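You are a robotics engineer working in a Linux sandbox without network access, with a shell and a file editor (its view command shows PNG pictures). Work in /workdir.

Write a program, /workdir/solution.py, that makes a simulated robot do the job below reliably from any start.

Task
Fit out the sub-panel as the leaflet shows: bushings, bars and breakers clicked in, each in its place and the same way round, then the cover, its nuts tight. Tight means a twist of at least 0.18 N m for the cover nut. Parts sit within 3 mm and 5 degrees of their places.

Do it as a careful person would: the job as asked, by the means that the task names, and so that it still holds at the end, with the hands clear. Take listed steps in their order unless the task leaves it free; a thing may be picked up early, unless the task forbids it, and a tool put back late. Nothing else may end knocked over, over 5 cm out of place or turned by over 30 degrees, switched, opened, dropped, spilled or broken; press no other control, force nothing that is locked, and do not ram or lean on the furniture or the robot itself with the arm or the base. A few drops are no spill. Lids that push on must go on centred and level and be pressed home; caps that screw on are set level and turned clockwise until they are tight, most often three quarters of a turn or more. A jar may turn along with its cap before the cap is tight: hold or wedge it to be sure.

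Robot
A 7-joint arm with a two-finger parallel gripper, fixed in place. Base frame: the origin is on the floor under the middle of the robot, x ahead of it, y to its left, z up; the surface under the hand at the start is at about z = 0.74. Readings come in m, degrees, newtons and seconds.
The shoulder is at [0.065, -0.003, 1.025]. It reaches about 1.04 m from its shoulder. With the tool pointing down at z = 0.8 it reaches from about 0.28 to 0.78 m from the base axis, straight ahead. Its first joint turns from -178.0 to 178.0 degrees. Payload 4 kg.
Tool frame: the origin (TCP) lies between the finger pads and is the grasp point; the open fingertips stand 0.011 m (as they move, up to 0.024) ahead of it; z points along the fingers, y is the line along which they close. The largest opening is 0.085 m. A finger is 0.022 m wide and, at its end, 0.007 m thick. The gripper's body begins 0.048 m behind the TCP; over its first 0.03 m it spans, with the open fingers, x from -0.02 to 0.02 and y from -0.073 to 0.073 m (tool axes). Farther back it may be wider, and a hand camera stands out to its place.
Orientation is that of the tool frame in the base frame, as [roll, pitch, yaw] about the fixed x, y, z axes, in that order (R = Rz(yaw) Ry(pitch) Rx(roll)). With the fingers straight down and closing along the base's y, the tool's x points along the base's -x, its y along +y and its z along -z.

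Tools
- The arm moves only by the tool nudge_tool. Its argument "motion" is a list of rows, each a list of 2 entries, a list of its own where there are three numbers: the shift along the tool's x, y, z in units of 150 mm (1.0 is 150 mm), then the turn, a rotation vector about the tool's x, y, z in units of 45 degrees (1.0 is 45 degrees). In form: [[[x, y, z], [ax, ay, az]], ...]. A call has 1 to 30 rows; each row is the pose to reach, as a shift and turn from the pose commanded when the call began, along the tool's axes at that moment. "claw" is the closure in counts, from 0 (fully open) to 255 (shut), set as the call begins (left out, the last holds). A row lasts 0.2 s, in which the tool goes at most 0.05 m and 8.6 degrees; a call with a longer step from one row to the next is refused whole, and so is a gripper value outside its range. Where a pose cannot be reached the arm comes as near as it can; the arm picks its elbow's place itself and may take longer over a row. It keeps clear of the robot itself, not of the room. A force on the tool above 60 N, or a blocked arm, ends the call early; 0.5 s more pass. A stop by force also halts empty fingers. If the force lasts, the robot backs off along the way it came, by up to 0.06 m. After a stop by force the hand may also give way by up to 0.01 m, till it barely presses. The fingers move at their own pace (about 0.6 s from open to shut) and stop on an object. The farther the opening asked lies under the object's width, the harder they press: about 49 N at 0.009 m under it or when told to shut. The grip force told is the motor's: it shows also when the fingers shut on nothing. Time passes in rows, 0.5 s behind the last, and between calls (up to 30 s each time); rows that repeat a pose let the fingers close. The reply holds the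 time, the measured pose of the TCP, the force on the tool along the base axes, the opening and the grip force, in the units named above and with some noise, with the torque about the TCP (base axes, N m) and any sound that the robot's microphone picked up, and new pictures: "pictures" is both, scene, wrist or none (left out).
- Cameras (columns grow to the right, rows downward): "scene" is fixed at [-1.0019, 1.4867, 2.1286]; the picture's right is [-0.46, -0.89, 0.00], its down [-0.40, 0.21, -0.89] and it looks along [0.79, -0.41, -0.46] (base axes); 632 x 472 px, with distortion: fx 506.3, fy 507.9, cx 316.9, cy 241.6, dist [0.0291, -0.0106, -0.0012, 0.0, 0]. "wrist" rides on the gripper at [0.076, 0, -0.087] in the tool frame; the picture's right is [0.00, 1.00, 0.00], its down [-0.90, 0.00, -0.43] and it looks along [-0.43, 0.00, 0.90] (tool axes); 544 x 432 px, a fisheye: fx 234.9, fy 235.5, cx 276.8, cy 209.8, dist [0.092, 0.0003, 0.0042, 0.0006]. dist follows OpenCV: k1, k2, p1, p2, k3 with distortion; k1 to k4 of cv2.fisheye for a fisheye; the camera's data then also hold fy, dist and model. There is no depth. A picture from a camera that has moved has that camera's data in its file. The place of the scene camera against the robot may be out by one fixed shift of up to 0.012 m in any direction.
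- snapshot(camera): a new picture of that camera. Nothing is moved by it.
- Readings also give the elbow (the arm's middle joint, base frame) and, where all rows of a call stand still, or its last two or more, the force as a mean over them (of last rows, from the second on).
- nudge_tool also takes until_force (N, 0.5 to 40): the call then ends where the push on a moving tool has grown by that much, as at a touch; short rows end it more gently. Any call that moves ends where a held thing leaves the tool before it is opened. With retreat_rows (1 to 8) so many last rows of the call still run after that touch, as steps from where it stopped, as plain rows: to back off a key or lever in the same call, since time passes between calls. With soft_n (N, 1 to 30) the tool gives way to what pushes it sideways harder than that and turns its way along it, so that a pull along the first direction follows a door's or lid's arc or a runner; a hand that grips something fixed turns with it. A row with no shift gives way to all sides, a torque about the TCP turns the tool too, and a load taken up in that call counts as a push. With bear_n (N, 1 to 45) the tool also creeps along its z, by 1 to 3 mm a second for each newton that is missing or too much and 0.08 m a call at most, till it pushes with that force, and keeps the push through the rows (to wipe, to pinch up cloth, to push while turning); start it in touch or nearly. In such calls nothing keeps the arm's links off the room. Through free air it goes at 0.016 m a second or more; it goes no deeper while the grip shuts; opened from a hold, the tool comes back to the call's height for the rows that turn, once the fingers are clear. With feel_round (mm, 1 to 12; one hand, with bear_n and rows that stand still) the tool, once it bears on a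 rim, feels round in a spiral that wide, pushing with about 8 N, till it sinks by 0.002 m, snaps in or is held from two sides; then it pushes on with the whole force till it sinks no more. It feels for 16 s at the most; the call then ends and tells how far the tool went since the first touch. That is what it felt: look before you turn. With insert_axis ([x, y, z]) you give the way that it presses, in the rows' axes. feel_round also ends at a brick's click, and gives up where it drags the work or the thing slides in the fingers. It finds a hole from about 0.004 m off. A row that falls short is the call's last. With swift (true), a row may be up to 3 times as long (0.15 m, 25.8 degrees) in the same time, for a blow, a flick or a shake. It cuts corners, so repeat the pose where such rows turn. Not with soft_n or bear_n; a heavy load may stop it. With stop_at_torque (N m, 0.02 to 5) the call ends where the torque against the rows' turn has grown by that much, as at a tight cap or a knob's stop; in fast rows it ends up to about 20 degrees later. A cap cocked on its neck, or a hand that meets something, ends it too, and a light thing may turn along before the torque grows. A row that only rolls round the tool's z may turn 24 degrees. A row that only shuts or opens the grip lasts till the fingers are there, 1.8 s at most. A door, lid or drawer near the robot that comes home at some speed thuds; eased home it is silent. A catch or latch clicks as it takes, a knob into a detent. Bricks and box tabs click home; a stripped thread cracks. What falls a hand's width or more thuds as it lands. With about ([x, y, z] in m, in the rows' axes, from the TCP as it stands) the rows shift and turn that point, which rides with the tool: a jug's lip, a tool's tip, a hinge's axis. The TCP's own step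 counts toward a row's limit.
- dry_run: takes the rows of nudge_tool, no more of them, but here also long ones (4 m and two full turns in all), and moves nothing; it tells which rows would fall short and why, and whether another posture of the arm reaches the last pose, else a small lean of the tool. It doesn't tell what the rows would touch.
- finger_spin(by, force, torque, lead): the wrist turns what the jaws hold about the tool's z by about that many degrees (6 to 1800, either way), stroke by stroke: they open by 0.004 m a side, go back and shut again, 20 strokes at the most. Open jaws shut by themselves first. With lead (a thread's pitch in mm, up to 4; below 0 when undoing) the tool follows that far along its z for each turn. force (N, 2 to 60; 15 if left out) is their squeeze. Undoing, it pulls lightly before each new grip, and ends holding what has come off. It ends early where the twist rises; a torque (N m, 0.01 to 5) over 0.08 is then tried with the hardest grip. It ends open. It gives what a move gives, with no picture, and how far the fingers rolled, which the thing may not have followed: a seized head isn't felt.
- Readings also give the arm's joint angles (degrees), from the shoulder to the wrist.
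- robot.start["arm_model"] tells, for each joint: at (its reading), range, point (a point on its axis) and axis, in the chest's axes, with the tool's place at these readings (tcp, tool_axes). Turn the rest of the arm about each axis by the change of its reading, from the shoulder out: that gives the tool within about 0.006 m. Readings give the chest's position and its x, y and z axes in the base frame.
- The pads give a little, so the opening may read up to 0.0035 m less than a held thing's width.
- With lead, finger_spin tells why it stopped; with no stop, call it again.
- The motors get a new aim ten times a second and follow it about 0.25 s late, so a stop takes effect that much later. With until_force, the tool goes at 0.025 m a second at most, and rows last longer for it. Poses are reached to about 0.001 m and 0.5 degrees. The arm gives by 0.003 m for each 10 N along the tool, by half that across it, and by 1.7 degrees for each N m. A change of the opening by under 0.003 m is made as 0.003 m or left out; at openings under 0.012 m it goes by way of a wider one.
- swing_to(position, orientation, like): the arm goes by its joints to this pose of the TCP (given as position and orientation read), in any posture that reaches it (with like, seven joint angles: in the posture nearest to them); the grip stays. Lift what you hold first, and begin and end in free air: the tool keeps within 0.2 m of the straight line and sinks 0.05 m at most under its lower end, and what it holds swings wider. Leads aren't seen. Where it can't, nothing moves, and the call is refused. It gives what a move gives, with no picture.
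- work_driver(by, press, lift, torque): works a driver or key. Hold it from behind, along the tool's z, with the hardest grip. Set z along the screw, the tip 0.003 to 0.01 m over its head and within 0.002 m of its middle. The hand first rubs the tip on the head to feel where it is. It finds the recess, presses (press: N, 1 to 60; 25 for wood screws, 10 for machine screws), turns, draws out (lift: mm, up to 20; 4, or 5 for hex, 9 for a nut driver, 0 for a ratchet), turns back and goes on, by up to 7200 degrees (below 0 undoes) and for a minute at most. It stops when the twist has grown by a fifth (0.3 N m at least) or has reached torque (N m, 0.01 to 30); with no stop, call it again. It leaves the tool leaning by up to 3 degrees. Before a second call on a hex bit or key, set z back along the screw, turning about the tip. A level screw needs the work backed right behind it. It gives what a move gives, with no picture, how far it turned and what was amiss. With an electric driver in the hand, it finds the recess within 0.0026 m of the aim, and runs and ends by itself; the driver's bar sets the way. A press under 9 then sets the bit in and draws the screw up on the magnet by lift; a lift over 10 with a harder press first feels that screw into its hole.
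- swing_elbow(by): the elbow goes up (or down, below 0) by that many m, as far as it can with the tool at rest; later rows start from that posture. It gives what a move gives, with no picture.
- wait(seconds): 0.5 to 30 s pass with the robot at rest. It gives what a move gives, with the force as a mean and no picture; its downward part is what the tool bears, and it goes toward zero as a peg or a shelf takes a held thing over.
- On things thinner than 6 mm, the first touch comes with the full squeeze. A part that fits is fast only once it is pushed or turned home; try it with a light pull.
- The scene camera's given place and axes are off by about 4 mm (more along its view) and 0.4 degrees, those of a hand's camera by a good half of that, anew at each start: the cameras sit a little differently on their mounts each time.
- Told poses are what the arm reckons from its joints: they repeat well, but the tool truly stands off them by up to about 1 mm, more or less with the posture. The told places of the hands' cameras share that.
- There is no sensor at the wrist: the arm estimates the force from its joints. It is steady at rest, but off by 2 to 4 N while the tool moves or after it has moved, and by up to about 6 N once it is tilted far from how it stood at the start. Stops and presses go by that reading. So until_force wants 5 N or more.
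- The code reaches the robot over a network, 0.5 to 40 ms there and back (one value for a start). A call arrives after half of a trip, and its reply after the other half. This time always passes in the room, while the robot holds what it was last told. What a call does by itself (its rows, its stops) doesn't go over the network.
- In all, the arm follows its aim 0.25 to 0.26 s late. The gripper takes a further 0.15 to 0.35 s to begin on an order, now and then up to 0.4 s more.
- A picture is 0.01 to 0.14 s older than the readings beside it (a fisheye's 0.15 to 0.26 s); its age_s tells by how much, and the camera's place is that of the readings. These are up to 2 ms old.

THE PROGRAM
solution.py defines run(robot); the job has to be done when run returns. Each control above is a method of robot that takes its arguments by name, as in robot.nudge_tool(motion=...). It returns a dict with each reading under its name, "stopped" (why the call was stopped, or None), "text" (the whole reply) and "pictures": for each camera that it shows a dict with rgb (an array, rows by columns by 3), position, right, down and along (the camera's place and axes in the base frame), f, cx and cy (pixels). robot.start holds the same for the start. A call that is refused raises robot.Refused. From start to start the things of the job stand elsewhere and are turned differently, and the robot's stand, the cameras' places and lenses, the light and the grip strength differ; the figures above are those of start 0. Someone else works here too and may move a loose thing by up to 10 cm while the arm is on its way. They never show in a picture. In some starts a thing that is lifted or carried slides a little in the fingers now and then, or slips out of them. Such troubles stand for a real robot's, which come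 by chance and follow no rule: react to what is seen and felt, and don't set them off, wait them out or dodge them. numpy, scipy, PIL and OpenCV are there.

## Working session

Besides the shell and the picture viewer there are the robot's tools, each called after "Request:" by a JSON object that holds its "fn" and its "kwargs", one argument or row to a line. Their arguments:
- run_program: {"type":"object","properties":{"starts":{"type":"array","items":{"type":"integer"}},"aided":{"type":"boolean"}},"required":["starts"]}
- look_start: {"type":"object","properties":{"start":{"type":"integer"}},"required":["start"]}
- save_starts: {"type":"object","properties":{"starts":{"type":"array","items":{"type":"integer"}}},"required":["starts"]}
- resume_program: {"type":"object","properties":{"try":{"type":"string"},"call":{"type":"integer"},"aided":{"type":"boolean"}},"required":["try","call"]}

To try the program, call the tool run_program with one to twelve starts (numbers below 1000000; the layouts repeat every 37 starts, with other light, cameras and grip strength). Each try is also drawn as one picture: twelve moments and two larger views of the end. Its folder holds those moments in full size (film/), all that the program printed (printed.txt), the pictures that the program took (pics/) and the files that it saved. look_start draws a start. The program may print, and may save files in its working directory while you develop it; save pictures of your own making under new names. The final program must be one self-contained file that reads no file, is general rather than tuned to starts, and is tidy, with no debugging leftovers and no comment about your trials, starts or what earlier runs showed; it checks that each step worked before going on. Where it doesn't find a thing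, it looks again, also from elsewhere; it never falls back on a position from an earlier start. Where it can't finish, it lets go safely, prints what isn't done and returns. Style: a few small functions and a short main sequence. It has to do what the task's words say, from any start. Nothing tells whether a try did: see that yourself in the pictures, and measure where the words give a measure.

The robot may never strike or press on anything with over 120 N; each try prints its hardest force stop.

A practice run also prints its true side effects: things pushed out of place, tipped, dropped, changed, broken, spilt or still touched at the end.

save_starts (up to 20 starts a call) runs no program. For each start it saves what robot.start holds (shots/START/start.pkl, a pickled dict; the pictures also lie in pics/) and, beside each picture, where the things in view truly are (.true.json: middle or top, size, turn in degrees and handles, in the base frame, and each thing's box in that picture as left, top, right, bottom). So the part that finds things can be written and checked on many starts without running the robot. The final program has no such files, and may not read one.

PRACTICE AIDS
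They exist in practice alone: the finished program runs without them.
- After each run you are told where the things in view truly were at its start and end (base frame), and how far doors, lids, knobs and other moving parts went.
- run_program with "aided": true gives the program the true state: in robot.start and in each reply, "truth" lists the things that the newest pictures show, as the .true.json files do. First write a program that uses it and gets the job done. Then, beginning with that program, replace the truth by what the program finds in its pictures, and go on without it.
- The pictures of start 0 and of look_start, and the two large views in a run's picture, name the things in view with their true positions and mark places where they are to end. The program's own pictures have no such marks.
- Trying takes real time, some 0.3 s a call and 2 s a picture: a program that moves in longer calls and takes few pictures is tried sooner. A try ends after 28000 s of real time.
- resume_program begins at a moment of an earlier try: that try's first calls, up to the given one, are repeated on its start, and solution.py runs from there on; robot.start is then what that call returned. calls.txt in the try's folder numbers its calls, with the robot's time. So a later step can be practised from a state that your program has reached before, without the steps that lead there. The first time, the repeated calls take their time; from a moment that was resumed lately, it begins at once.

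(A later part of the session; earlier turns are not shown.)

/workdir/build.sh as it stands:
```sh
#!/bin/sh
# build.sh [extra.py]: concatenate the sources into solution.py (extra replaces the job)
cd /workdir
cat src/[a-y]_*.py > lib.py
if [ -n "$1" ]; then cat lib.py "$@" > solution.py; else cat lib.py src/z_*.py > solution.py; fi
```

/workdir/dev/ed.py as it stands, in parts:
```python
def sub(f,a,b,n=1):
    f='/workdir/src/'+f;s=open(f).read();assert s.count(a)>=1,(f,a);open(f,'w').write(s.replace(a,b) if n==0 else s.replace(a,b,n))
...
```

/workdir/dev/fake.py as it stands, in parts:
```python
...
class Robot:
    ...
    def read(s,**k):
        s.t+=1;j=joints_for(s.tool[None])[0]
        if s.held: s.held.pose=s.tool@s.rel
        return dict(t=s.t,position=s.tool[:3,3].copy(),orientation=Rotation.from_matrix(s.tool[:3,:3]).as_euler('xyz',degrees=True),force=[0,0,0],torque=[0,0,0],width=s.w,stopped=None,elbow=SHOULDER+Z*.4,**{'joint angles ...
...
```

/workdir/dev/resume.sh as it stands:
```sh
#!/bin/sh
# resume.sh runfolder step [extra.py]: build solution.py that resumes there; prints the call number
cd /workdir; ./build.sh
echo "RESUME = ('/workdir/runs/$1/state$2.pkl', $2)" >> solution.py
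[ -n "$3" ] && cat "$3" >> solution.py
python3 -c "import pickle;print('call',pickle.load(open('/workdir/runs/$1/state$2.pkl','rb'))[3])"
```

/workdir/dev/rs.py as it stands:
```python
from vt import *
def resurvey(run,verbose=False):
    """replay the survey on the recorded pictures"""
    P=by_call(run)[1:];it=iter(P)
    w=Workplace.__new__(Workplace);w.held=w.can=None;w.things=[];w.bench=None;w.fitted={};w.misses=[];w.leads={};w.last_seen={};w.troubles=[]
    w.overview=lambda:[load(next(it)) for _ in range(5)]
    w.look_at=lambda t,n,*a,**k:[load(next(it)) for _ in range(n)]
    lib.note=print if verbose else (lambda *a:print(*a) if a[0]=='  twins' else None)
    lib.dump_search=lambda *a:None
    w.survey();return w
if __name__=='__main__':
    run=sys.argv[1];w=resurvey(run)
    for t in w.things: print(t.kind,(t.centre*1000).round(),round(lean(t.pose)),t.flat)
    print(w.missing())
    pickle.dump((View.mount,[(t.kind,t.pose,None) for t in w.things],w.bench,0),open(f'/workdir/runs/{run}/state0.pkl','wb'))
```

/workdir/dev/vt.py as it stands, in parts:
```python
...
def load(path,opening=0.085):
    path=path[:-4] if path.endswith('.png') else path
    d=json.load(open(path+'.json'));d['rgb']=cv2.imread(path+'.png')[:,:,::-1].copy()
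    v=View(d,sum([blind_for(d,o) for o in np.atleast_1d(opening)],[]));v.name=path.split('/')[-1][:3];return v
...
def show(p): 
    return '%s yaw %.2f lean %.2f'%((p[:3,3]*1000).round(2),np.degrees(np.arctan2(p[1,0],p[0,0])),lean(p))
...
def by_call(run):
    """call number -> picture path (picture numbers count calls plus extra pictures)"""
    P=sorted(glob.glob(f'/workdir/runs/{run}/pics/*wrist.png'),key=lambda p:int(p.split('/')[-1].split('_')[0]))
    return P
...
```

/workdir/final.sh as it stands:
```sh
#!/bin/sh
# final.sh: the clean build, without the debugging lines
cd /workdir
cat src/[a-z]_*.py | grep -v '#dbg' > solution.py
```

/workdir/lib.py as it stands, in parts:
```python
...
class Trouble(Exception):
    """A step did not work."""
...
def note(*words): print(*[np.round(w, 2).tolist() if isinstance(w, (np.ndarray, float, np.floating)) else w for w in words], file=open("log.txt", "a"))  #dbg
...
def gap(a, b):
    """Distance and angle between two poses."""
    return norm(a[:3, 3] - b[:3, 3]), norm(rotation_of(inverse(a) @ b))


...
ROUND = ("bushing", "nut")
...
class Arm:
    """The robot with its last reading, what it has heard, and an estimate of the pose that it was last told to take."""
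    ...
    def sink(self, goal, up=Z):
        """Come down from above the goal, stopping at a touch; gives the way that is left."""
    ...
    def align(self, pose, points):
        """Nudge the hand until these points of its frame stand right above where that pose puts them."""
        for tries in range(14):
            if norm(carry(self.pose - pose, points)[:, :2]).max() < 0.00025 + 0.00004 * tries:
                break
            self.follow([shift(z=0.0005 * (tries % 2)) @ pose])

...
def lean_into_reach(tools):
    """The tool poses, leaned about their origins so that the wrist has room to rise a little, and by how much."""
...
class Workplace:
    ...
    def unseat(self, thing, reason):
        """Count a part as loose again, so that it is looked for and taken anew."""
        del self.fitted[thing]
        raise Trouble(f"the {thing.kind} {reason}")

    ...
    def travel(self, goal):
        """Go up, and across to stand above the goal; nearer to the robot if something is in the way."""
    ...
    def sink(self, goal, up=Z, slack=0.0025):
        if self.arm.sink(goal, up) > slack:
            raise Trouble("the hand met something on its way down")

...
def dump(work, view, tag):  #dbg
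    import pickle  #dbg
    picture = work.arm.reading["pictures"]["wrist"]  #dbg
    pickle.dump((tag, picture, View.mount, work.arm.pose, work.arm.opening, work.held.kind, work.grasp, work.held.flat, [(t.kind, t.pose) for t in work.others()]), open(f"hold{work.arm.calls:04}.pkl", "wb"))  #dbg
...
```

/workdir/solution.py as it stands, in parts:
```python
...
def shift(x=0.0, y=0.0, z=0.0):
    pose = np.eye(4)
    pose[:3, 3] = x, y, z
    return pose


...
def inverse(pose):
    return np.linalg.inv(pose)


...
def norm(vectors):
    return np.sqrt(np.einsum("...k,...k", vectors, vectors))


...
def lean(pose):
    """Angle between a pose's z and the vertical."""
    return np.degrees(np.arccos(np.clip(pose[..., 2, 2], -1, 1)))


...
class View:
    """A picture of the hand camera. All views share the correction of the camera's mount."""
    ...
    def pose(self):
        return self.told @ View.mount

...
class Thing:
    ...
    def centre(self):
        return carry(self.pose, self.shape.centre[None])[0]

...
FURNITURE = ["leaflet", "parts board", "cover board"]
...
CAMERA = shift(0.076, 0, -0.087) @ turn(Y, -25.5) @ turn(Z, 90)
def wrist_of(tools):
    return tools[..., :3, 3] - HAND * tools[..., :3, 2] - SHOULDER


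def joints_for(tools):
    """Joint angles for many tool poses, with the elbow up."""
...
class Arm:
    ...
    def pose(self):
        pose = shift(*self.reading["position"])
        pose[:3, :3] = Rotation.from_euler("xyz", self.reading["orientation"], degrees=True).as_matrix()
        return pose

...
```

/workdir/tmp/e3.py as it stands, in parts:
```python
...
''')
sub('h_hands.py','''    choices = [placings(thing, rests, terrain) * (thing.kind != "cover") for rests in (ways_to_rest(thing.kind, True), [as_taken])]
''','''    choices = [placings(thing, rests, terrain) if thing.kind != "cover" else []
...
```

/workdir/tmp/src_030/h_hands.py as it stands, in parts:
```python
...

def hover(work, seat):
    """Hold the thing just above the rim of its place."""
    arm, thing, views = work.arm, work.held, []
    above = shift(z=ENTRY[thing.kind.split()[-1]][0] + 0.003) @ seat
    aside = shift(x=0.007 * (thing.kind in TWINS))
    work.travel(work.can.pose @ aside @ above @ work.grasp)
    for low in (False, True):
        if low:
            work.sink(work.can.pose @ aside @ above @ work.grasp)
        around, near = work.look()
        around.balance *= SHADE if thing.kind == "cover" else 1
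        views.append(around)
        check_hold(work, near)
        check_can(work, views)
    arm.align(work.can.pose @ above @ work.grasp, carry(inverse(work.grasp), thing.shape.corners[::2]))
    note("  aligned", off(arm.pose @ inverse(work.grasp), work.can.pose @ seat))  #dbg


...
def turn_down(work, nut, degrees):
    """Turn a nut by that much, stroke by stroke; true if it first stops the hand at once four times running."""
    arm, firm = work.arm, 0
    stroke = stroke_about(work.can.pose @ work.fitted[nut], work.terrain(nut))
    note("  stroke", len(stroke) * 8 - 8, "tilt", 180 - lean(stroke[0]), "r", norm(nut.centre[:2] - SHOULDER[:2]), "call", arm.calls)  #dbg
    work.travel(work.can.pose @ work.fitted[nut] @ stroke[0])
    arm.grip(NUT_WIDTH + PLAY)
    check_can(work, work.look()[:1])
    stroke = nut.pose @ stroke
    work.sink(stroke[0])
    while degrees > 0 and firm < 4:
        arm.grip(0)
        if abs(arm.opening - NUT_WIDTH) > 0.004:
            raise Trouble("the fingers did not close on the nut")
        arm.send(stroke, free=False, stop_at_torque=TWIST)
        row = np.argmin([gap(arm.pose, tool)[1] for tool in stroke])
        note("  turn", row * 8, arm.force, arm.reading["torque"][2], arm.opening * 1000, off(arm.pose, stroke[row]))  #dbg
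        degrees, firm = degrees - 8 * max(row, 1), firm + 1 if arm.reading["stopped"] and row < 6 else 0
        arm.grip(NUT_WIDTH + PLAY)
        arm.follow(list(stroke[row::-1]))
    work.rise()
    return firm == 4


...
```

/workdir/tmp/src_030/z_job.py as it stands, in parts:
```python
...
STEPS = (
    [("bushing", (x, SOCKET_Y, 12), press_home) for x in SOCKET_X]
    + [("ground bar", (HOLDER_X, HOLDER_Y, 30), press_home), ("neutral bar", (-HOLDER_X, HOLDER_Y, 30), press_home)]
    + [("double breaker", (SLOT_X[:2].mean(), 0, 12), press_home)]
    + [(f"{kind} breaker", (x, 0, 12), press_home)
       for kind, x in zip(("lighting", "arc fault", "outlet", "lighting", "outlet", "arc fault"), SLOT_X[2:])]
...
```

```bash
cd /workdir && sed -n '/^class Arm/,$p' src/e_arm.py
```

```text
class Arm:
    """The robot with its last reading, what it has heard, and an estimate of the pose that it was last told to take."""

    def __init__(self, robot):
        self.robot, self.reading, self.sounds = robot, robot.start, ""
        self.aim, self.trust = self.pose, 0
        self.calls = 0  #dbg

    @property
    def pose(self):
        pose = shift(*self.reading["position"])
        pose[:3, :3] = Rotation.from_euler("xyz", self.reading["orientation"], degrees=True).as_matrix()
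        return pose

    @property
    def opening(self):
        return self.reading["width"]

    @property
    def force(self):
        return np.array(self.reading.get("mean force", self.reading["force"]))

    def call(self, control, **arguments):
        try:
            self.reading = control(**arguments)
        except self.robot.Refused as refusal:
            raise Trouble(f"a call was refused ({refusal})") from None
        self.sounds += str(self.reading.get("heard", ""))
        self.calls += 1  #dbg
        if self.reading.get("heard") or self.reading["stopped"]: note("    !", self.calls, self.reading.get("heard", ""), (self.reading["stopped"] or "")[:70], self.reading["force"])  #dbg

    def send(self, poses, free=True, **options):
        """One call. Each move in free air ends with a small random miss, so many of them tell the aim better than one."""
        steps = inverse(self.aim) @ np.array(poses)
        rows = np.stack([steps[:, :3, 3] / 0.15, rotation_of(steps) / 45], 1)
        self.call(self.robot.nudge_tool, motion=rows.tolist(), **options)
        miss = inverse(poses[-1]) @ self.pose
        if self.reading["stopped"] or "bear_n" in options or (free and norm(miss[:3, 3]) > 0.0025):
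            self.aim, self.trust = self.pose, 0
        elif abs(rows).max() > 1e-6:
            self.trust = min(self.trust + free, 5)
            self.aim = poses[-1] @ twist(np.r_[miss[:3, 3], rotation_of(miss)] * free / max(self.trust, 1))
        if "left the tool" in (self.reading["stopped"] or ""):
            raise Trouble("a part slipped out of the fingers")

    def stay(self, rows=1, **options):
        self.send([self.aim] * rows, free=False, **options)

    def follow(self, poses, step=0.045, **options):
        """Go through poses in free air."""
        poses = [pose for pair in itertools.pairwise([self.aim] + poses) for pose in between(*pair, step)]
        for first in range(0, len(poses), 28):
            stretch = poses[first:first + 28]
            self.send(between(self.aim, stretch[0]) + stretch[1:], **options)
            if not self.reading["stopped"] and 0.004 < gap(self.pose, stretch[-1])[0] < 0.03:
                self.send(between(self.aim, stretch[-1]), **options)
            distance, degrees = gap(self.pose, stretch[-1])
            if self.reading["stopped"] or distance > 0.006 or degrees > 3:
                note("    short", round(distance, 4), round(degrees, 1), self.reading["joint angles"], joints_for(stretch[-1][None]).round())  #dbg
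                raise Trouble(self.reading["stopped"]) if self.reading["stopped"] else FellShort("the arm fell short")

    def sink(self, goal, up=Z):
        """Come down from above the goal, stopping at a touch; gives the way that is left."""
        for _ in range(3):
            height = max((self.aim - goal)[:3, 3] @ up, 0.001)
            way = [within_reach(shift(*(z * up)) @ goal) for z in spread(0, height, max(0.005, height / 25))[-2::-1]]
            self.send(between(self.aim, way[0]) + way[1:], until_force=9)
            left = (self.pose - goal)[:3, 3] @ up
            if not self.reading["stopped"] or left < 0.002 or left > height - 0.002:
                break
        return left

    def align(self, pose, points):
        """Nudge the hand until these points of its frame stand right above where that pose puts them."""
        for tries in range(14):
            if norm(carry(self.pose - pose, points)[:, :2]).max() < 0.00025 + 0.00004 * tries:
                break
            self.follow([shift(z=0.0005 * (tries % 2)) @ pose])

    def bear(self, newtons, rows, **options):
        """Push straight down with that force."""
        self.stay(rows, bear_n=newtons, insert_axis=(-self.aim[2, :3]).tolist(), **options)

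    def swing(self, pose):
        """Go to a pose with the elbow up."""
        self.call(self.robot.swing_to, position=pose[:3, 3].tolist(), like=joints_for(pose[None])[0].tolist(),
                  orientation=Rotation.from_matrix(pose[:3, :3]).as_euler("xyz", degrees=True).tolist())
        self.aim, self.trust = self.pose, 1

    def straighten(self):
        """Bring the elbow back up if it has strayed; gives how far it still stands to one side."""
        if abs(self.reading["joint angles"] - joints_for(self.pose[None])[0]).max() > 20:
            with suppress(Trouble):
                self.call(self.robot.swing_elbow, by=0.3)
                self.aim, self.trust = self.pose, 1
        return abs((self.reading["elbow"] - SHOULDER) @ unit(np.cross(Z, wrist_of(self.pose))))

    def grip(self, opening):
        self.stay(claw=int(np.clip(255 * (1 - opening / OPEN), 0, 255)))
```

View /workdir/tmp/a.png

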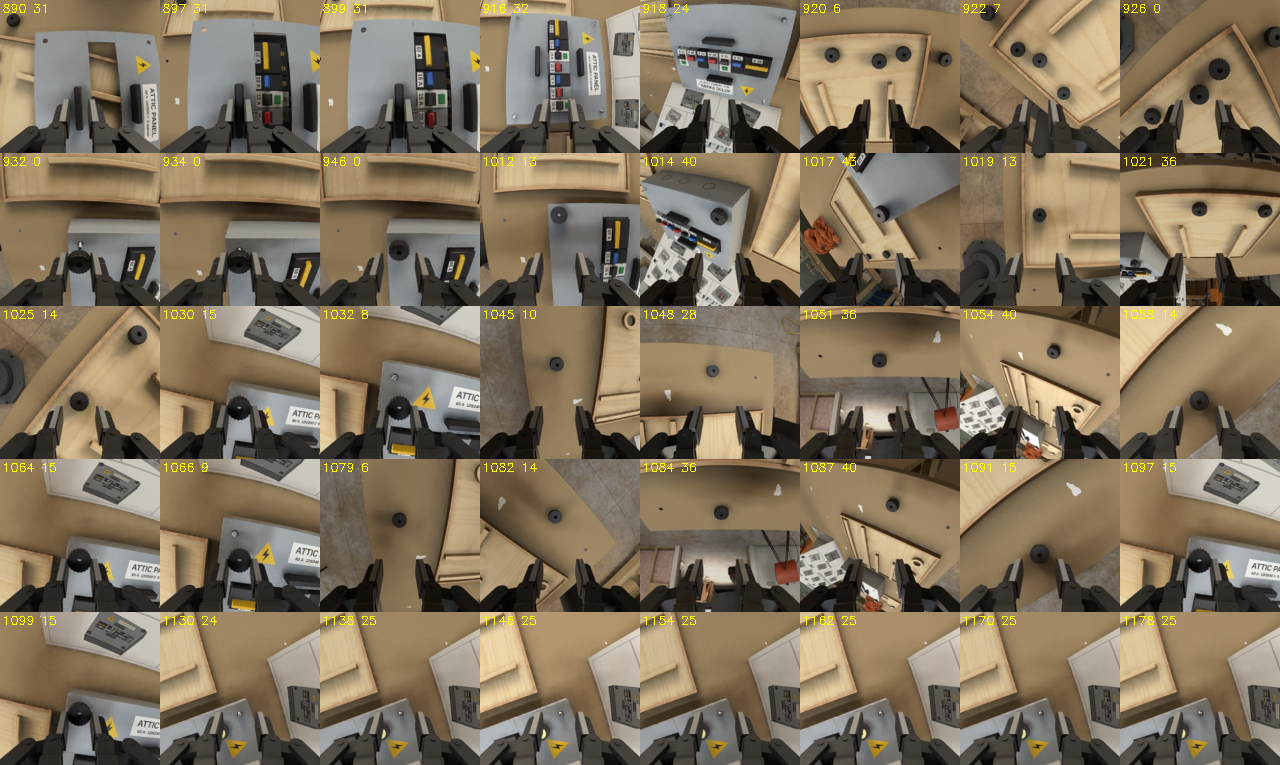

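```bash
cd /workdir && tail -n 150 runs/030_start88/calls.txt | sed 's/ s nudge_tool//' | tr '\n' ';' | cut -c1-2500; sed -n '1,38p' src/e_arm.py
```

```text
974 2335.2;975 2336.1;976 2337.4;977 2340.2;978 2343.3 s swing_to;979 2351.4;980 2352.5;981 2354.1;982 2355.2;983 2357.2;984 2360.2 s swing_elbow;985 2361.5;986 2362.2;987 2363.3 s swing_elbow;988 2366.6;989 2367.4;990 2368.9 s swing_elbow;991 2374.3;992 2375.0;993 2381.2;994 2382.0;995 2395.6;996 2396.3;997 2399.8;998 2400.6;999 2402.3;1000 2403.5;1001 2404.4;1002 2406.0 s swing_elbow;1003 2411.2;1004 2411.9;1005 2414.4;1006 2415.2;1007 2417.6;1008 2418.4;1009 2419.7;1010 2422.5;1011 2425.5 s swing_to;1012 2433.2;1013 2434.4;1014 2435.9;1015 2437.0;1016 2439.0;1017 2441.8 s swing_elbow;1018 2442.9;1019 2443.6;1020 2445.0 s swing_elbow;1021 2449.4;1022 2450.1;1023 2454.7;1024 2455.4;1025 2456.6 s swing_elbow;1026 2462.6;1027 2463.4;1028 2475.7;1029 2476.4;1030 2480.1;1031 2480.8;1032 2482.6;1033 2483.7;1034 2484.7;1035 2486.4 s swing_elbow;1036 2491.4;1037 2492.2;1038 2494.2;1039 2494.9;1040 2496.5;1041 2497.4;1042 2498.5;1043 2499.2;1044 2500.0;1045 2501.1;1046 2501.9;1047 2502.7;1048 2503.4;1049 2504.2;1050 2505.0;1051 2505.8;1052 2506.5;1053 2507.3;1054 2508.1;1055 2508.9;1056 2509.7;1057 2510.4;1058 2511.2;1059 2512.0;1060 2512.8;1061 2513.6;1062 2516.1;1063 2518.2;1064 2519.4;1065 2520.4;1066 2521.5;1067 2524.0;1068 2524.7;1069 2525.4;1070 2527.8;1071 2528.9;1072 2530.3;1073 2531.4;1074 2532.5;1075 2533.5;1076 2534.7;1077 2535.4;1078 2537.4;1079 2538.8;1080 2540.1;1081 2541.3;1082 2542.2;1083 2543.3;1084 2544.4;1085 2545.2;1086 2547.3;1087 2548.6;1088 2550.0;1089 2551.1;1090 2552.1;1091 2553.2;1092 2554.3;1093 2555.1;1094 2557.2;1095 2558.5;1096 2559.9;1097 2561.0;1098 2562.0;1099 2563.1;1100 2564.0;1101 2564.7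;1102 2567.0;1103 2568.4;1104 2569.7;1105 2570.9;1106 2571.8;1107 2572.9;1108 2573.8;1109 2574.5;1110 2576.6;1111 2577.9;1112 2579.3;1113 2580.4;1114 2581.4;1115 2582.5;1116 2583.6;1117 2584.4;1118 2586.5;1119 2587.7;1120 2589.0;1121 2590.1;1122 2591.1;1123 2592.0;

# ---------------------------------------------------------------- arm and hand

UPPER_ARM, FOREARM, HAND = 0.4208, 0.3143, 0.3095
FULL_REACH = 0.722
OPEN = 0.085
DOWN = turn(Y, 180)
CAMERA = shift(0.076, 0, -0.087) @ turn(Y, -25.5) @ turn(Z, 90)


def wrist_of(tools):
    return tools[..., :3, 3] - HAND * tools[..., :3, 2] - SHOULDER


def joints_for(tools):
    """Joint angles for many tool poses, with the elbow up."""
    wrist = wrist_of(tools)
    span = norm(wrist)
    elbow = np.arccos(np.clip((span ** 2 - UPPER_ARM ** 2 - FOREARM ** 2) / (2 * UPPER_ARM * FOREARM), -1, 1))
    swing = np.arctan2(wrist[:, 1], wrist[:, 0])
    lift = np.arccos(wrist[:, 2] / span) - np.arctan2(FOREARM * np.sin(elbow), UPPER_ARM + FOREARM * np.cos(elbow))
    hand = Rotation.from_euler("ZY", np.c_[swing, lift + elbow]).inv().as_matrix() @ tools[:, :3, :3] * (-1, -1, 1)
    return np.degrees(np.c_[swing, lift, 0 * lift, elbow, -np.arctan2(hand[:, 1, 2], hand[:, 0, 2]),
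                            np.arccos(np.clip(hand[:, 2, 2], -1, 1)), -np.arctan2(hand[:, 2, 1], -hand[:, 2, 0])])


def tool_for(joints):
    swing, lift, _, elbow, roll, bend, spin = joints
    return (shift(*SHOULDER) @ turn(Z, swing) @ turn(Y, lift) @ shift(z=UPPER_ARM) @ turn(Y, elbow) @ shift(z=FOREARM)
            @ turn(Z, -roll) @ turn(Y, bend) @ shift(z=HAND) @ turn(Z, 180 - spin))


def reachable(tools):
    swing, _, _, elbow, roll, bend, spin = joints_for(tools).T
    return ((norm(wrist_of(tools)) < FULL_REACH) & (abs(swing) < 150) & (elbow < 138) & (abs(roll) < 110)
            & (bend > 14) & (bend < 112) & (abs(spin) < 152))
```

```bash
cd /workdir && ./build.sh && cat > dev/u11.py <<'E'
from vt import *
from rs import resurvey
exec(open('/workdir/src/z_job.py').read().split('def clear_around')[0])
C=inverse(CAMERA)
for n in (1025,1030,1032,1064,1066,1097,1099,1130):
    v=load('/workdir/runs/030_start88/pics/%d_wrist.png'%n);tool=v.told@C
    print(n,joints_for(tool[None])[0].round(),norm(wrist_of(tool)).round(4),tool[2,:3].round(2))
w=resurvey('030_start88');can=w.can;print(show(can.pose))
can.pose=shift(.001,0,0)@can.pose
L=[(t.kind,t.pose,None) for t in w.things if t.kind in FURNITURE+['can']]
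for kind,place,_ in STEPS[:14]:
    seat=shift(*np.divide(place,1000));L.append((kind,can.pose@seat,seat))
L+=[('nut',t.pose,None) for t in w.things if t.kind=='nut' and norm(t.centre[:2]-(.503,.495))>.02]
print([(k,p[:3,3].round(3)) for k,p,s in L if k=='nut'])
pickle.dump((View.mount,L,w.bench,0),open('/workdir/runs/030_start88/state14.pkl','wb'))
E
OMP_NUM_THREADS=1 python3 dev/u11.py | grep -v twins; sed -n '955,978p' runs/030_start88/calls.txt | sed 's/ s nudge_tool//' | tr '\n' ';'; cp tmp/solution_030.py solution.py
```

```text
1025 [ 36.  56.   0.  64. -17.  62. 103.] 0.6259 [ 0.26  0.   -0.97]
1030 [ 22.  67.   0.  26.   2.  72. -10.] 0.7166 [ 0.26 -0.01 -0.97]
1032 [ 22.  69.   0.  23.   1.  80. -10.] 0.721 [ 0.15 -0.   -0.99]
1064 [ 22.  68.   0.  24.   3.  73. -11.] 0.719 [ 0.26  0.   -0.97]
1066 [ 22.  69.   0.  22.   2.  80. -10.] 0.7217 [ 0.16  0.   -0.99]
1097 [ 22.  66.   0.  28.   3.  71. -11.] 0.7143 [ 0.27 -0.   -0.96]
1099 [ 22.  67.   0.  30.   3.  68. -11.] 0.7105 [ 0.27 -0.   -0.96]
1130 [ 12.  70.   0.  22. -22.  75.  63.] 0.7215 [ 0.42  0.01 -0.91]
[710.9  172.07 740.  ] yaw -88.13 lean 0.00
[('nut', array([0.615, 0.277, 0.812])), ('nut', array([0.503, 0.434, 0.746])), ('nut', array([0.504, 0.553, 0.744])), ('nut', array([0.516, 0.514, 0.746])), ('nut', array([0.513, 0.635, 0.74 ]))]
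955 2290.6;956 2297.0;957 2298.7;958 2299.6;959 2305.5;960 2306.2;961 2310.5;962 2312.0;963 2315.9;964 2316.7;965 2319.8;966 2320.6;967 2322.3;968 2323.5;969 2324.4;970 2329.0;971 2329.7;972 2332.5;973 2333.2;974 2335.2;975 2336.1;976 2337.4;977 2340.2;978 2343.3 s swing_to;
```

```bash
cd /workdir && python3 - <<'E'
import pickle
f='/workdir/runs/030_start88/state14.pkl';m,L,b,c=pickle.load(open(f,'rb'))
L=[x for x in L if not (x[0]=='nut' and abs(x[1][1,3]-.514)<.003)]
pickle.dump((m,L,b,960),open(f,'wb'))
E
cat > tmp/extra.py <<'E'
_send = Arm.send
def _logged(self, poses, free=True, **options):
    _send(self, poses, free, **options)
    if self.pose[0, 3] > 0.72:
        note("     send", self.calls, len(poses), list(options), (poses[-1][:3, 3] * 1000).round(1), (self.pose[:3, 3] * 1000).round(1), round(gap(self.pose, poses[-1])[1], 1), self.reading["joint angles"], self.reading["force"], self.reading["text"][:0] if gap(self.pose, poses[-1])[0] < 0.004 else self.reading["text"][:700])
    if self.calls > 1060: raise SystemExit
Arm.send = _logged
E
dev/resume.sh 030_start88 14 tmp/extra.py
```

```text
call 960
```

Request:
{"fn": "resume_program", "kwargs": {
  "try": "030_start88",
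  "call": 960
}}

```text
start 88: the program ran to its end; ended at 2538 s after 101 calls; force stops 1, the hardest at 60 N; side effects: none; picture: runs/031_start88/film.png
truly, at the start (base frame, m): sub-panel can middle [0.711, 0.173, 0.781], turned -88.0 degrees; panel cover middle [0.713, 0.522, 0.769], turned -74.0 degrees; double breaker middle [0.608, -0.103, 0.787], turned -90.0 degrees; lighting breaker middle [0.813, -0.091, 0.752], turned -7.0 degrees; cover nut middle [0.503, 0.555, 0.753], turned -90.0 degrees; arc fault breaker middle [0.806, -0.303, 0.752], turned -112.0 degrees; outlet breaker middle [0.585, -0.305, 0.752], turned 91.0 degrees; lighting breaker middle [0.608, -0.027, 0.787], turned -90.0 degrees; cable bushing middle [0.497, -0.175, 0.759], turned -30.0 degrees; outlet breaker middle [0.715, -0.073, 0.787], turned -90.0 degrees; arc fault breaker middle [0.715, -0.177, 0.787], turned -90.0 degrees; ground bar middle [0.55, -0.11, 0.752], turned 87.0 degrees; neutral bar middle [0.6, -0.204, 0.752], turned 124.0 degrees; cable bushing middle [0.512, -0.045, 0.764], turned -90.0 degrees; cable bushing middle [0.706, -0.122, 0.76], turned -33.0 degrees; cover nut middle [0.503, 0.435, 0.753], turned -90.0 degrees
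truly, at the end (base frame, m): sub-panel can middle [0.711, 0.173, 0.781], turned -88.0 degrees; panel cover middle [0.711, 0.173, 0.821], turned -88.0 degrees; double breaker middle [0.708, 0.249, 0.793], turned -88.0 degrees; lighting breaker middle [0.712, 0.135, 0.793], turned -88.0 degrees; cover nut middle [0.503, 0.555, 0.753], turned -90.0 degrees; arc fault breaker middle [0.714, 0.084, 0.793], turned -88.0 degrees; outlet breaker middle [0.713, 0.109, 0.793], turned -88.0 degrees; lighting breaker middle [0.71, 0.211, 0.793], turned -88.0 degrees; outlet breaker middle [0.712, 0.16, 0.793], turned -88.0 degrees; arc fault breaker middle [0.711, 0.186, 0.793], turned -88.0 degrees; cover nut middle [0.8, 0.284, 0.82], turned -156.0 degrees; cover nut middle [0.614, 0.278, 0.819], turned -77.0 degrees; cover nut middle [0.512, 0.636, 0.747], turned -91.0 degrees; sub-panel leaflet middle [0.982, 0.154, 0.873], turned -90.0 degrees; panel cover board middle [0.62, 0.465, 0.749], turned -90.0 degrees
```

```bash
cd /workdir; cp tmp/solution_030.py solution.py; cut -c1-260 runs/031_start88/log.txt | head -40; grep -n -A10 "^def within_reach" src/e_arm.py
```

```text
STEP 14 call 960 t 2306.2
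  fallen nut [502.91, 433.75, 752.71] True [0.57, 0.29, 0.43, 1.0]
  found nut [503.0, 433.95, 753.09] lean 0.0 True share 0.57 gain 0.42
  inspected [-0.2 -0.4 -0.2] [ -0.    0.  117.1]
 move nut call 968 t 2325.2 cost 2.35 True w 26.0 tilt 15.0 15.0 9.5 [789.38, 280.53, 844.39]
  hover 0.62 [ 0.2  0.2 -0. ] [-0.  0.  0.]
  grip 25.9 26.0 [0.  0.3 0.2] [-0.1 -0.1 -0.1]
     send 977 10 [] [789.4, 280.5, 877.2] [789.2, 281.0, 876.2] 0.5 [22.9, 67.1, 5.8, 25.2, -3.5, 72.9, -9.1] [0.2, 0.8, 0.4] 
     send 978 1 ['pictures'] [789.3, 280.8, 876.7] [789.3, 279.9, 876.1] 0.1 [23.0, 67.0, 5.9, 25.5, -3.4, 72.7, -9.2] [-0.4, 1.0, 0.7] 
  hold 0.54 0.63 [-0.6 -0.   1.6] [-0.   4.4 -0. ]
  can 0.52 [-1.  -0.2  0.7] [-0.1 -0.2 -0.1]
     send 979 4 ['until_force'] [788.2, 280.4, 858.4] [788.4, 280.4, 857.9] 0.3 [23.5, 67.4, 6.2, 28.0, -2.9, 70.0, -9.5] [-1.9, -0.5, 0.8] 
     send 980 1 ['pictures'] [788.3, 280.4, 858.2] [788.5, 280.3, 858.4] 0.2 [23.5, 67.3, 6.2, 28.0, -2.9, 70.0, -9.5] [-1.9, -0.6, 0.8] 
  hold 0.55 0.57 [-1.1  0.1  2.4] [-0.   3.8 -0. ]
  can 0.52 [ 0.1 -0.3 -0.6] [-0.1 -0.1  0. ]
     send 981 1 [] [788.1, 280.3, 857.8] [788.4, 280.3, 858.3] 0.2 [23.5, 67.3, 6.2, 28.0, -2.9, 70.0, -9.5] [-2.0, -0.5, 0.8] 
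     send 982 1 [] [788.1, 280.3, 858.3] [788.4, 280.3, 858.3] 0.2 [23.5, 67.3, 6.2, 28.0, -2.9, 70.0, -9.5] [-1.9, -0.5, 0.8] 
  aligned [ 0.2 -0.1 13.9] [-0.2  0.1 -0.1]
     send 983 10 ['bear_n', 'insert_axis'] [788.2, 280.3, 858.3] [788.3, 280.9, 850.0] 0.3 [23.6, 67.0, 6.1, 30.4, -2.9, 67.5, -9.4] [-0.7, 2.3, 7.8] t: 2359.1
position: [0.7883, 0.2809, 0.85]
orientation: [179.7, -15.5, 11.8]
force: [-0.7, 2.3, 7.8]
mean force: [-0.35, 1.84, 5.04]
torque: [-0.27, -0.04, -0.12]
width: 0.0259
grasp_force: 38.8
joint angles: [23.6, 67.0, 6.1, 30.4, -2.9, 67.5, -9.4]
elbow: [0.417, 0.15, 1.1879]
joints allow a turn about the tool's z of: [170.0, -190.0]
chest position: [-0.0003, 0.0001, 1.0247]
chest axes: [[1.0, 0.0, 0.0002], [0.0, 1.0, 0.0], [-0.0002, 0.0, 1.0]]
stops so far: 1, the hardest at 60 N
  entered [0.3 0.6 5.7] [-0.  -0.3 -0.1] [-0.35, 1.84, 5.04]
     send 984 8 ['bear_n', 'insert_axis'] [788.3, 280.9, 850.0] [788.4, 280.9, 850.0] 0.2 [23.6, 67.2, 6.1, 30.0, -2.9, 67.9, -9.4] [2.3, 3.6, 1.5] 
  pressed False [0.3 0.6 5.7] [-0.  -0.1  0. ] [1.68, 3.28, 2.85]
     send 985 1 ['claw'] [788.4, 280.9, 850.0] [787.7, 279.9, 850.1] 0.0 [23.5, 67.0, 6.1, 30.4, -2.9, 67.7, -9.3] [0.5, 0.7, -0.4] 
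     send 986 2 [] [788.4, 280.9, 872.3] [787.7, 279.8, 872.1] 0.1 [23.4, 66.3, 6.1, 27.9, -2.9, 70.9, -9.3] [2.3, 1.6, -1.0] 
  stroke 112 tilt 30.0 r 0.79 call 986
     send 987 10 [] [797.6, 272.9, 872.6] [797.9, 273.2, 873.7] 0.5 [6.9, 71.5, -17.3, 23.2, -11.3, 73.1, 67.6] [0.4, -0.1, -1.1] 
     send 988 1 ['claw'] [797.7, 273.0, 873.1] [798.0, 272.8, 873.0] 0.2 [6.9, 71.6, -17.2, 23.1, -11.3, 73.2, 67.4] [0.7, 0.1, 0.1] 
74:def within_reach(tool):
75-    """The pose, drawn toward the robot and set more upright as far as it has to be."""
76-    for _ in range(12):
77-        wrist = wrist_of(tool)
78-        excess = norm(wrist[:2]) - np.sqrt(FULL_REACH ** 2 - wrist[2] ** 2)
79-        tool = shift(*(-max(excess, 0) * unit(wrist[:2]))) @ tool
80-        too_bent = joints_for(tool[None])[0, 5] - 114
81-        if too_bent < 0.2:
82-            break
83-        tool = tool @ turn(unit(np.cross(tool[2, :3], Z)), min(too_bent, 8) / 2)
84-    return tool
```

```bash
cd /workdir && grep -a -B14 -A8 "passed its limit" runs/025_start61/log.txt | cut -c1-170 | head -50; ./build.sh; cat > dev/u10.py <<'E'
from vt import *
P=by_call('030_start88');C=inverse(CAMERA)
for f in P[-62:-36]:
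    v=load(f);tool=v.told@C;n=f.split('/')[-1].split('_')[0]
    print(n,(tool[:3,3]*1000).round().astype(int),round(180-lean(tool)),end=' | ')
E
OMP_NUM_THREADS=1 python3 dev/u10.py; cp tmp/solution_030.py solution.py; sed -n '832,866p' runs/030_start88/calls.txt | sed 's/ s nudge_tool//' | tr '\n' ';'
```

```text
    ! 593 snap  [-10.2, 0.7, 19.9]
  press 22 1.97 [-9.5, 0.29, 19.26] snap
  pressed True [-0.1 -1.1 -1. ] [-0.2  0.1  0. ] [-4.43, 0.24, 3.29]
STEP 12 call 596 t 1276.0
  found cover [568.56, 437.86, 765.76] lean 5.85 False share 0.67 gain 0.76
  inspected [-0.1  0.1 -0.6] [-0.1 -0.1  0. ]
 move cover call 601 t 1285.3 cost 0.73 True w 9.6 tilt 5.85 0.0 9.5 [659.68, 25.03, 839.73]
  hover 0.58 [-0.4  0.9  0.3] [ 0.1 -0.   0.1]
  grip 10.0 9.6 [-0.2  0.4  0.4] [ 0. -0.  0.]
  hold 0.43 0.44 [-0.2  0.4  1.5] [-0.5 -0.  -0.2]
  can 0.36 [-1.   0.2  0.5] [0.  0.4 0.1]
  hold 0.41 0.41 [-0.1 -0.  -0.1] [ 0.  -0.1 -0. ]
  can 0.37 [-0.2 -0.5 -0.5] [ 0.   0.  -0.1]
  aligned [ 0.3 -0.1 16. ] [-0.1  0.  -0.1]
    ! 626  stopped in row 10: the force on the tool passed its limit at 60 N (the [-0.8, 0.9, -4.9]
  entered [-0.3 -0.3  0.9] [0.2 0.5 0.2] [0.29, 0.88, -2.45]
  pressed False [-0.3 -0.  -0.5] [0.1 0.3 0.2] [-0.59, 0.64, -3.03]
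  cover 0.65 [-0.3  0.1  0.1] [-0.1 -0.2  0.1]
STEP 13 call 635 t 1339.7
  found nut [431.7, 218.02, 753.38] lean 0.0 True share 0.66 gain 0.57
  inspected [-1.   0.2  0. ] [ 0.   0.  -0.1]
 move nut call 639 t 1349.9 cost 0.2 True w 26.0 tilt 0.0 0.0 9.5 [508.02, 107.34, 840.84]
  hover 0.51 [ 0.1  0.2 -0. ] [-0.  0.  0.]
791 [ 672 -328  888] 22 | 793 [ 614 -326  886] 27 | 795 [ 632 -352  884] 38 | 798 [ 676 -300  884] 38 | 803 [ 634 -192  854] 0 | 810 [713 102 923] 1 | 812 [713 101 843] 1 | 821 [ 765 -307  880] 15 | 823 [ 736 -318  892] 34 | 827 [ 780 -299  796] 15 | 833 [ 675 -356  790] 15 | 838 [ 656 -377  871] 14 | 840 [ 694 -299  871] 36 | 844 [ 692 -337  791] 45 | 851 [ 620 -190  812] 45 | 856 [ 596 -204  895] 8 | 859 [ 575 -227  889] 28 | 863 [ 617 -196  854] 0 | 870 [714  76 924] 1 | 872 [714  76 843] 1 | 883 [692 426 891] 32 | 886 [635 520 905] 37 | 890 [669 500 824] 32 | 897 [667 164 879] 31 | 899 [666 164 859] 32 | 916 [688  77 943] 33 | 832 2010.1;833 2012.7;834 2013.4;835 2015.4;836 2017.3;837 2019.1;838 2020.7;839 2022.1;840 2025.0;841 2025.7;842 2027.7;843 2028.5;844 2029.8;845 2030.6;846 2031.3;847 2032.1;848 2032.8;849 2033.5;850 2034.3;851 2035.2;852 2035.9;853 2036.7;854 2039.2;855 2041.4;856 2043.0;857 2044.0;858 2046.0;859 2046.7;860 2050.5;861 2051.2;862 2056.3;863 2057.0;864 2061.6;865 2062.3;866 2067.5;
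```

```bash
cd /workdir && cat > dev/e7.py <<'E'
from ed import *
sub('h_hands.py','''def hover(work, seat):''','''def holding(work, place):
    """The tool pose that holds the load at that place in the can. A round part is leaned if it is out of reach otherwise."""
    tool = work.can.pose @ place @ work.grasp
    leaned = lean_into_reach(tool[None])[0][0] if work.held.kind in ROUND else tool
    return shift(*((tool - leaned) @ inverse(work.grasp))[:3, 3]) @ leaned


def hover(work, seat):''')
sub('h_hands.py','work.travel(work.can.pose @ aside @ above @ work.grasp)','work.travel(holding(work, aside @ above))')
sub('h_hands.py','work.sink(work.can.pose @ aside @ above @ work.grasp)','work.sink(holding(work, aside @ above))')
sub('h_hands.py','arm.align(work.can.pose @ above @ work.grasp, ','arm.align(holding(work, above), ')
sub('h_hands.py','''            raise Trouble("the fingers did not close on the nut")
''','''            work.unseat(nut, "was not felt on its stud")
''')
E
python3 dev/e7.py && cat > tmp/extra.py <<'E'
_insert, _check, _tighten, COUNT = insert, check_hold, tighten, [0]
def insert(work, seat):
    COUNT[0] += 1
    if COUNT[0] > 1:
        return _insert(work, seat)
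    _insert(work, shift(0.012, -0.032, -0.004) @ seat)
    thing = next(reversed(work.fitted))
    work.seat(thing, seat, False)
def check_hold(work, view):
    work.held.flat = False
    _check(work, view)
    note("    tilt", 180 - lean(work.arm.pose), norm(wrist_of(work.arm.pose)))
STEPS = STEPS[:15]
E
dev/resume.sh 030_start88 14 tmp/extra.py
```

```text
call 960
```

Request:
{"fn": "resume_program", "kwargs": {
  "try": "030_start88",
  "call": 960
}}

```text
start 88: the program ran to its end; ended at 2741 s after 205 calls; force stops 0; side effects: none; picture: runs/032_start88/film.png
truly, at the start (base frame, m): sub-panel can middle [0.711, 0.173, 0.781], turned -88.0 degrees; panel cover middle [0.713, 0.522, 0.769], turned -74.0 degrees; double breaker middle [0.608, -0.103, 0.787], turned -90.0 degrees; lighting breaker middle [0.813, -0.091, 0.752], turned -7.0 degrees; cover nut middle [0.503, 0.555, 0.753], turned -90.0 degrees; arc fault breaker middle [0.806, -0.303, 0.752], turned -112.0 degrees; outlet breaker middle [0.585, -0.305, 0.752], turned 91.0 degrees; lighting breaker middle [0.608, -0.027, 0.787], turned -90.0 degrees; cable bushing middle [0.497, -0.175, 0.759], turned -30.0 degrees; outlet breaker middle [0.715, -0.073, 0.787], turned -90.0 degrees; arc fault breaker middle [0.715, -0.177, 0.787], turned -90.0 degrees; ground bar middle [0.55, -0.11, 0.752], turned 87.0 degrees; neutral bar middle [0.6, -0.204, 0.752], turned 124.0 degrees; cable bushing middle [0.512, -0.045, 0.764], turned -90.0 degrees; cable bushing middle [0.706, -0.122, 0.76], turned -33.0 degrees; cover nut middle [0.503, 0.435, 0.753], turned -90.0 degrees
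truly, at the end (base frame, m): sub-panel can middle [0.711, 0.173, 0.781], turned -88.0 degrees; panel cover middle [0.711, 0.173, 0.821], turned -88.0 degrees; double breaker middle [0.708, 0.249, 0.793], turned -88.0 degrees; lighting breaker middle [0.713, 0.135, 0.793], turned -88.0 degrees; cover nut middle [0.503, 0.555, 0.753], turned -90.0 degrees; arc fault breaker middle [0.714, 0.084, 0.793], turned -88.0 degrees; outlet breaker middle [0.713, 0.11, 0.793], turned -88.0 degrees; lighting breaker middle [0.71, 0.211, 0.793], turned -88.0 degrees; outlet breaker middle [0.712, 0.161, 0.793], turned -88.0 degrees; arc fault breaker middle [0.711, 0.186, 0.793], turned -88.0 degrees; cover nut middle [0.8, 0.284, 0.819], turned 109.0 degrees; cover nut middle [0.614, 0.278, 0.819], turned -77.0 degrees; cover nut middle [0.512, 0.636, 0.747], turned -91.0 degrees; sub-panel leaflet middle [0.982, 0.154, 0.873], turned -90.0 degrees; panel cover board middle [0.62, 0.465, 0.749], turned -90.0 degrees
Mishap: the nut was not felt on its stud.
All parts are fitted and the nuts are tight.
```

```bash
cd /workdir; cp tmp/solution_030.py solution.py; cut -c1-150 runs/032_start88/log.txt | grep -av "  turn\|torque grew\|twins" | head -60
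```

```text
STEP 14 call 960 t 2306.2
  fallen nut [503.01, 433.58, 752.71] True [0.58, 0.29, 0.43, 1.0]
  found nut [503.02, 433.78, 753.15] lean 0.0 True share 0.57 gain 0.42
  inspected [-0.2 -0.6 -0.2] [ -0.   -0.  -66.7]
 move nut call 968 t 2325.0 cost 2.35 True w 26.0 tilt 15.0 15.0 9.5 [789.38, 280.53, 844.39]
  hover 0.6 [-0.3  0.3 -0. ] [-0. -0. -0.]
  grip 25.3 26.0 [ 0.2  0.2 -0. ] [ 0.1 -0.1 -0.1]
  hold 0.48 0.65 [-0.   0.1  2.4] [-0.1  4.6 -0. ]
    tilt 15.3 0.68
  can 0.6 [-1.   0.2  0.9] [-0.   0.  -0.2]
  hold 0.61 0.63 [-0.1  0.2 -0. ] [-0.   2.1 -0. ]
    tilt 10.6 0.71
  can 0.58 [-0.1  0.1  0.5] [0.1 0.2 0.1]
  aligned [-0.2  0.1 13.7] [ 0.6 -1.8 -0.2]
  entered [0.4 0.2 0.9] [ 0.7 -2.  -0.2] [-1.62, -0.31, 4.4]
  pressed False [ 0.2 -0.1  1.6] [ 0.6 -1.8 -0.2] [-0.94, 0.21, 3.06]
  stroke 96 tilt 25.0 r 0.79 call 986
  can 0.44 [-0.  -0.1 -1.6] [ 0.  -0.2 -0. ]
TROUBLE call 991: the nut was not felt on its stud 
  fallen nut [767.88, 267.52, 818.52] True [0.68, 0.32, 0.35, 1.0]
  found nut [767.86, 267.52, 818.52] lean 4.99 False share 0.68 gain 0.35
  inspected [-33.2 -15.5  -1. ] [  4.8   3.8 129.1]
 move nut call 1003 t 2396.8 cost 7.79 False w 26.0 tilt 10.01 15.0 9.5 [666.94, 355.97, 778.86]
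  hover 0.63 [ 0.3 -0.1  0. ] [ 0.  0. -0.]
  grip 25.6 26.0 [0.  0.2 0.2] [-0.1 -0.   0.3]
  pull [0.1, 0.6, -0.5] None
  hold 0.31 0.38 [-0.2  0.1  0.8] [0.  5.2 0. ]
    tilt 15.1 0.66
  put [-0.3  0.2  1. ] [0.3 0.2 0.2] [1.7, -0.2, 1.7]
  found nut [668.55, 362.78, 753.45] lean 0.0 True share 0.63 gain 0.57
  inspected [ 0.9  0.6 -1.1] [-0.1 -0.3 99.8]
 move nut call 1021 t 2445.1 cost 2.21 True w 26.0 tilt 15.0 15.0 9.5 [789.2, 280.62, 841.98]
  hover 0.31 [-0.3  0.6 -0. ] [-0. -0.  0.]
  grip 25.9 26.0 [ 0.2  0.1 -0.4] [ 0.1  0.2 -0.1]
  hold 0.49 0.56 [-0.6 -0.1  2.4] [0.  5.8 0. ]
    tilt 15.6 0.71
  can 0.51 [0.3 0.1 0.7] [-0.2 -0.1  0. ]
  hold 0.63 0.62 [0.1 0.2 0.2] [0.  0.3 0. ]
    tilt 16.22 0.71
  can 0.51 [ 0.  -0.3 -0.3] [-0.1 -0.1  0. ]
  aligned [ 0.1 -0.1 14. ] [ 2.4 -6.6  0.1]
  entered [0.5 0.7 2.8] [ 2.5 -6.9  0.2] [-1.72, 0.91, 3.99]
  pressed False [0.5 0.7 2.8] [ 2.5 -6.7  0.2] [-0.7, 1.93, 3.17]
  stroke 112 tilt 30.0 r 0.79 call 1038
  can 0.61 [-0.4  0.5 -0.4] [0.2 0.1 0.1]
  nut [0.61, 0.61, 0.28] [-0.08, 0.12, -1.38]
DONE call 1162 t 2737.3
```

```bash
cd /workdir && ./final.sh && python3 dev/lint.py && grep -c "dbg\|RESUME\|COUNT" solution.py; cp -r src tmp/src_033; cp solution.py tmp/solution_033.py; diff tmp/solution_030.py solution.py
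```

```text
unused local edge_scores score
unused local colour_scores score
unused consts []
undefined set()
long lines 0 130
blank runs []
longest funcs [(31, 'discover'), (27, 'take'), (27, 'on_block'), (26, 'recover'), (23, 'survey'), (22, 'cast')]
0
1854a1855,1861
> def holding(work, place):
>     """The tool pose that holds the load at that place in the can. A round part is leaned if it is out of reach otherwise."""
>     tool = work.can.pose @ place @ work.grasp
>     leaned = lean_into_reach(tool[None])[0][0] if work.held.kind in ROUND else tool
>     return shift(*((tool - leaned) @ inverse(work.grasp))[:3, 3]) @ leaned
> 
> 
1860c1867
<     work.travel(work.can.pose @ aside @ above @ work.grasp)
---
>     work.travel(holding(work, aside @ above))
1863c1870
<             work.sink(work.can.pose @ aside @ above @ work.grasp)
---
>             work.sink(holding(work, aside @ above))
1869c1876
<     arm.align(work.can.pose @ above @ work.grasp, carry(inverse(work.grasp), thing.shape.corners[::2]))
---
>     arm.align(holding(work, above), carry(inverse(work.grasp), thing.shape.corners[::2]))
1990c1997
<             raise Trouble("the fingers did not close on the nut")
---
>             work.unseat(nut, "was not felt on its stud")
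```

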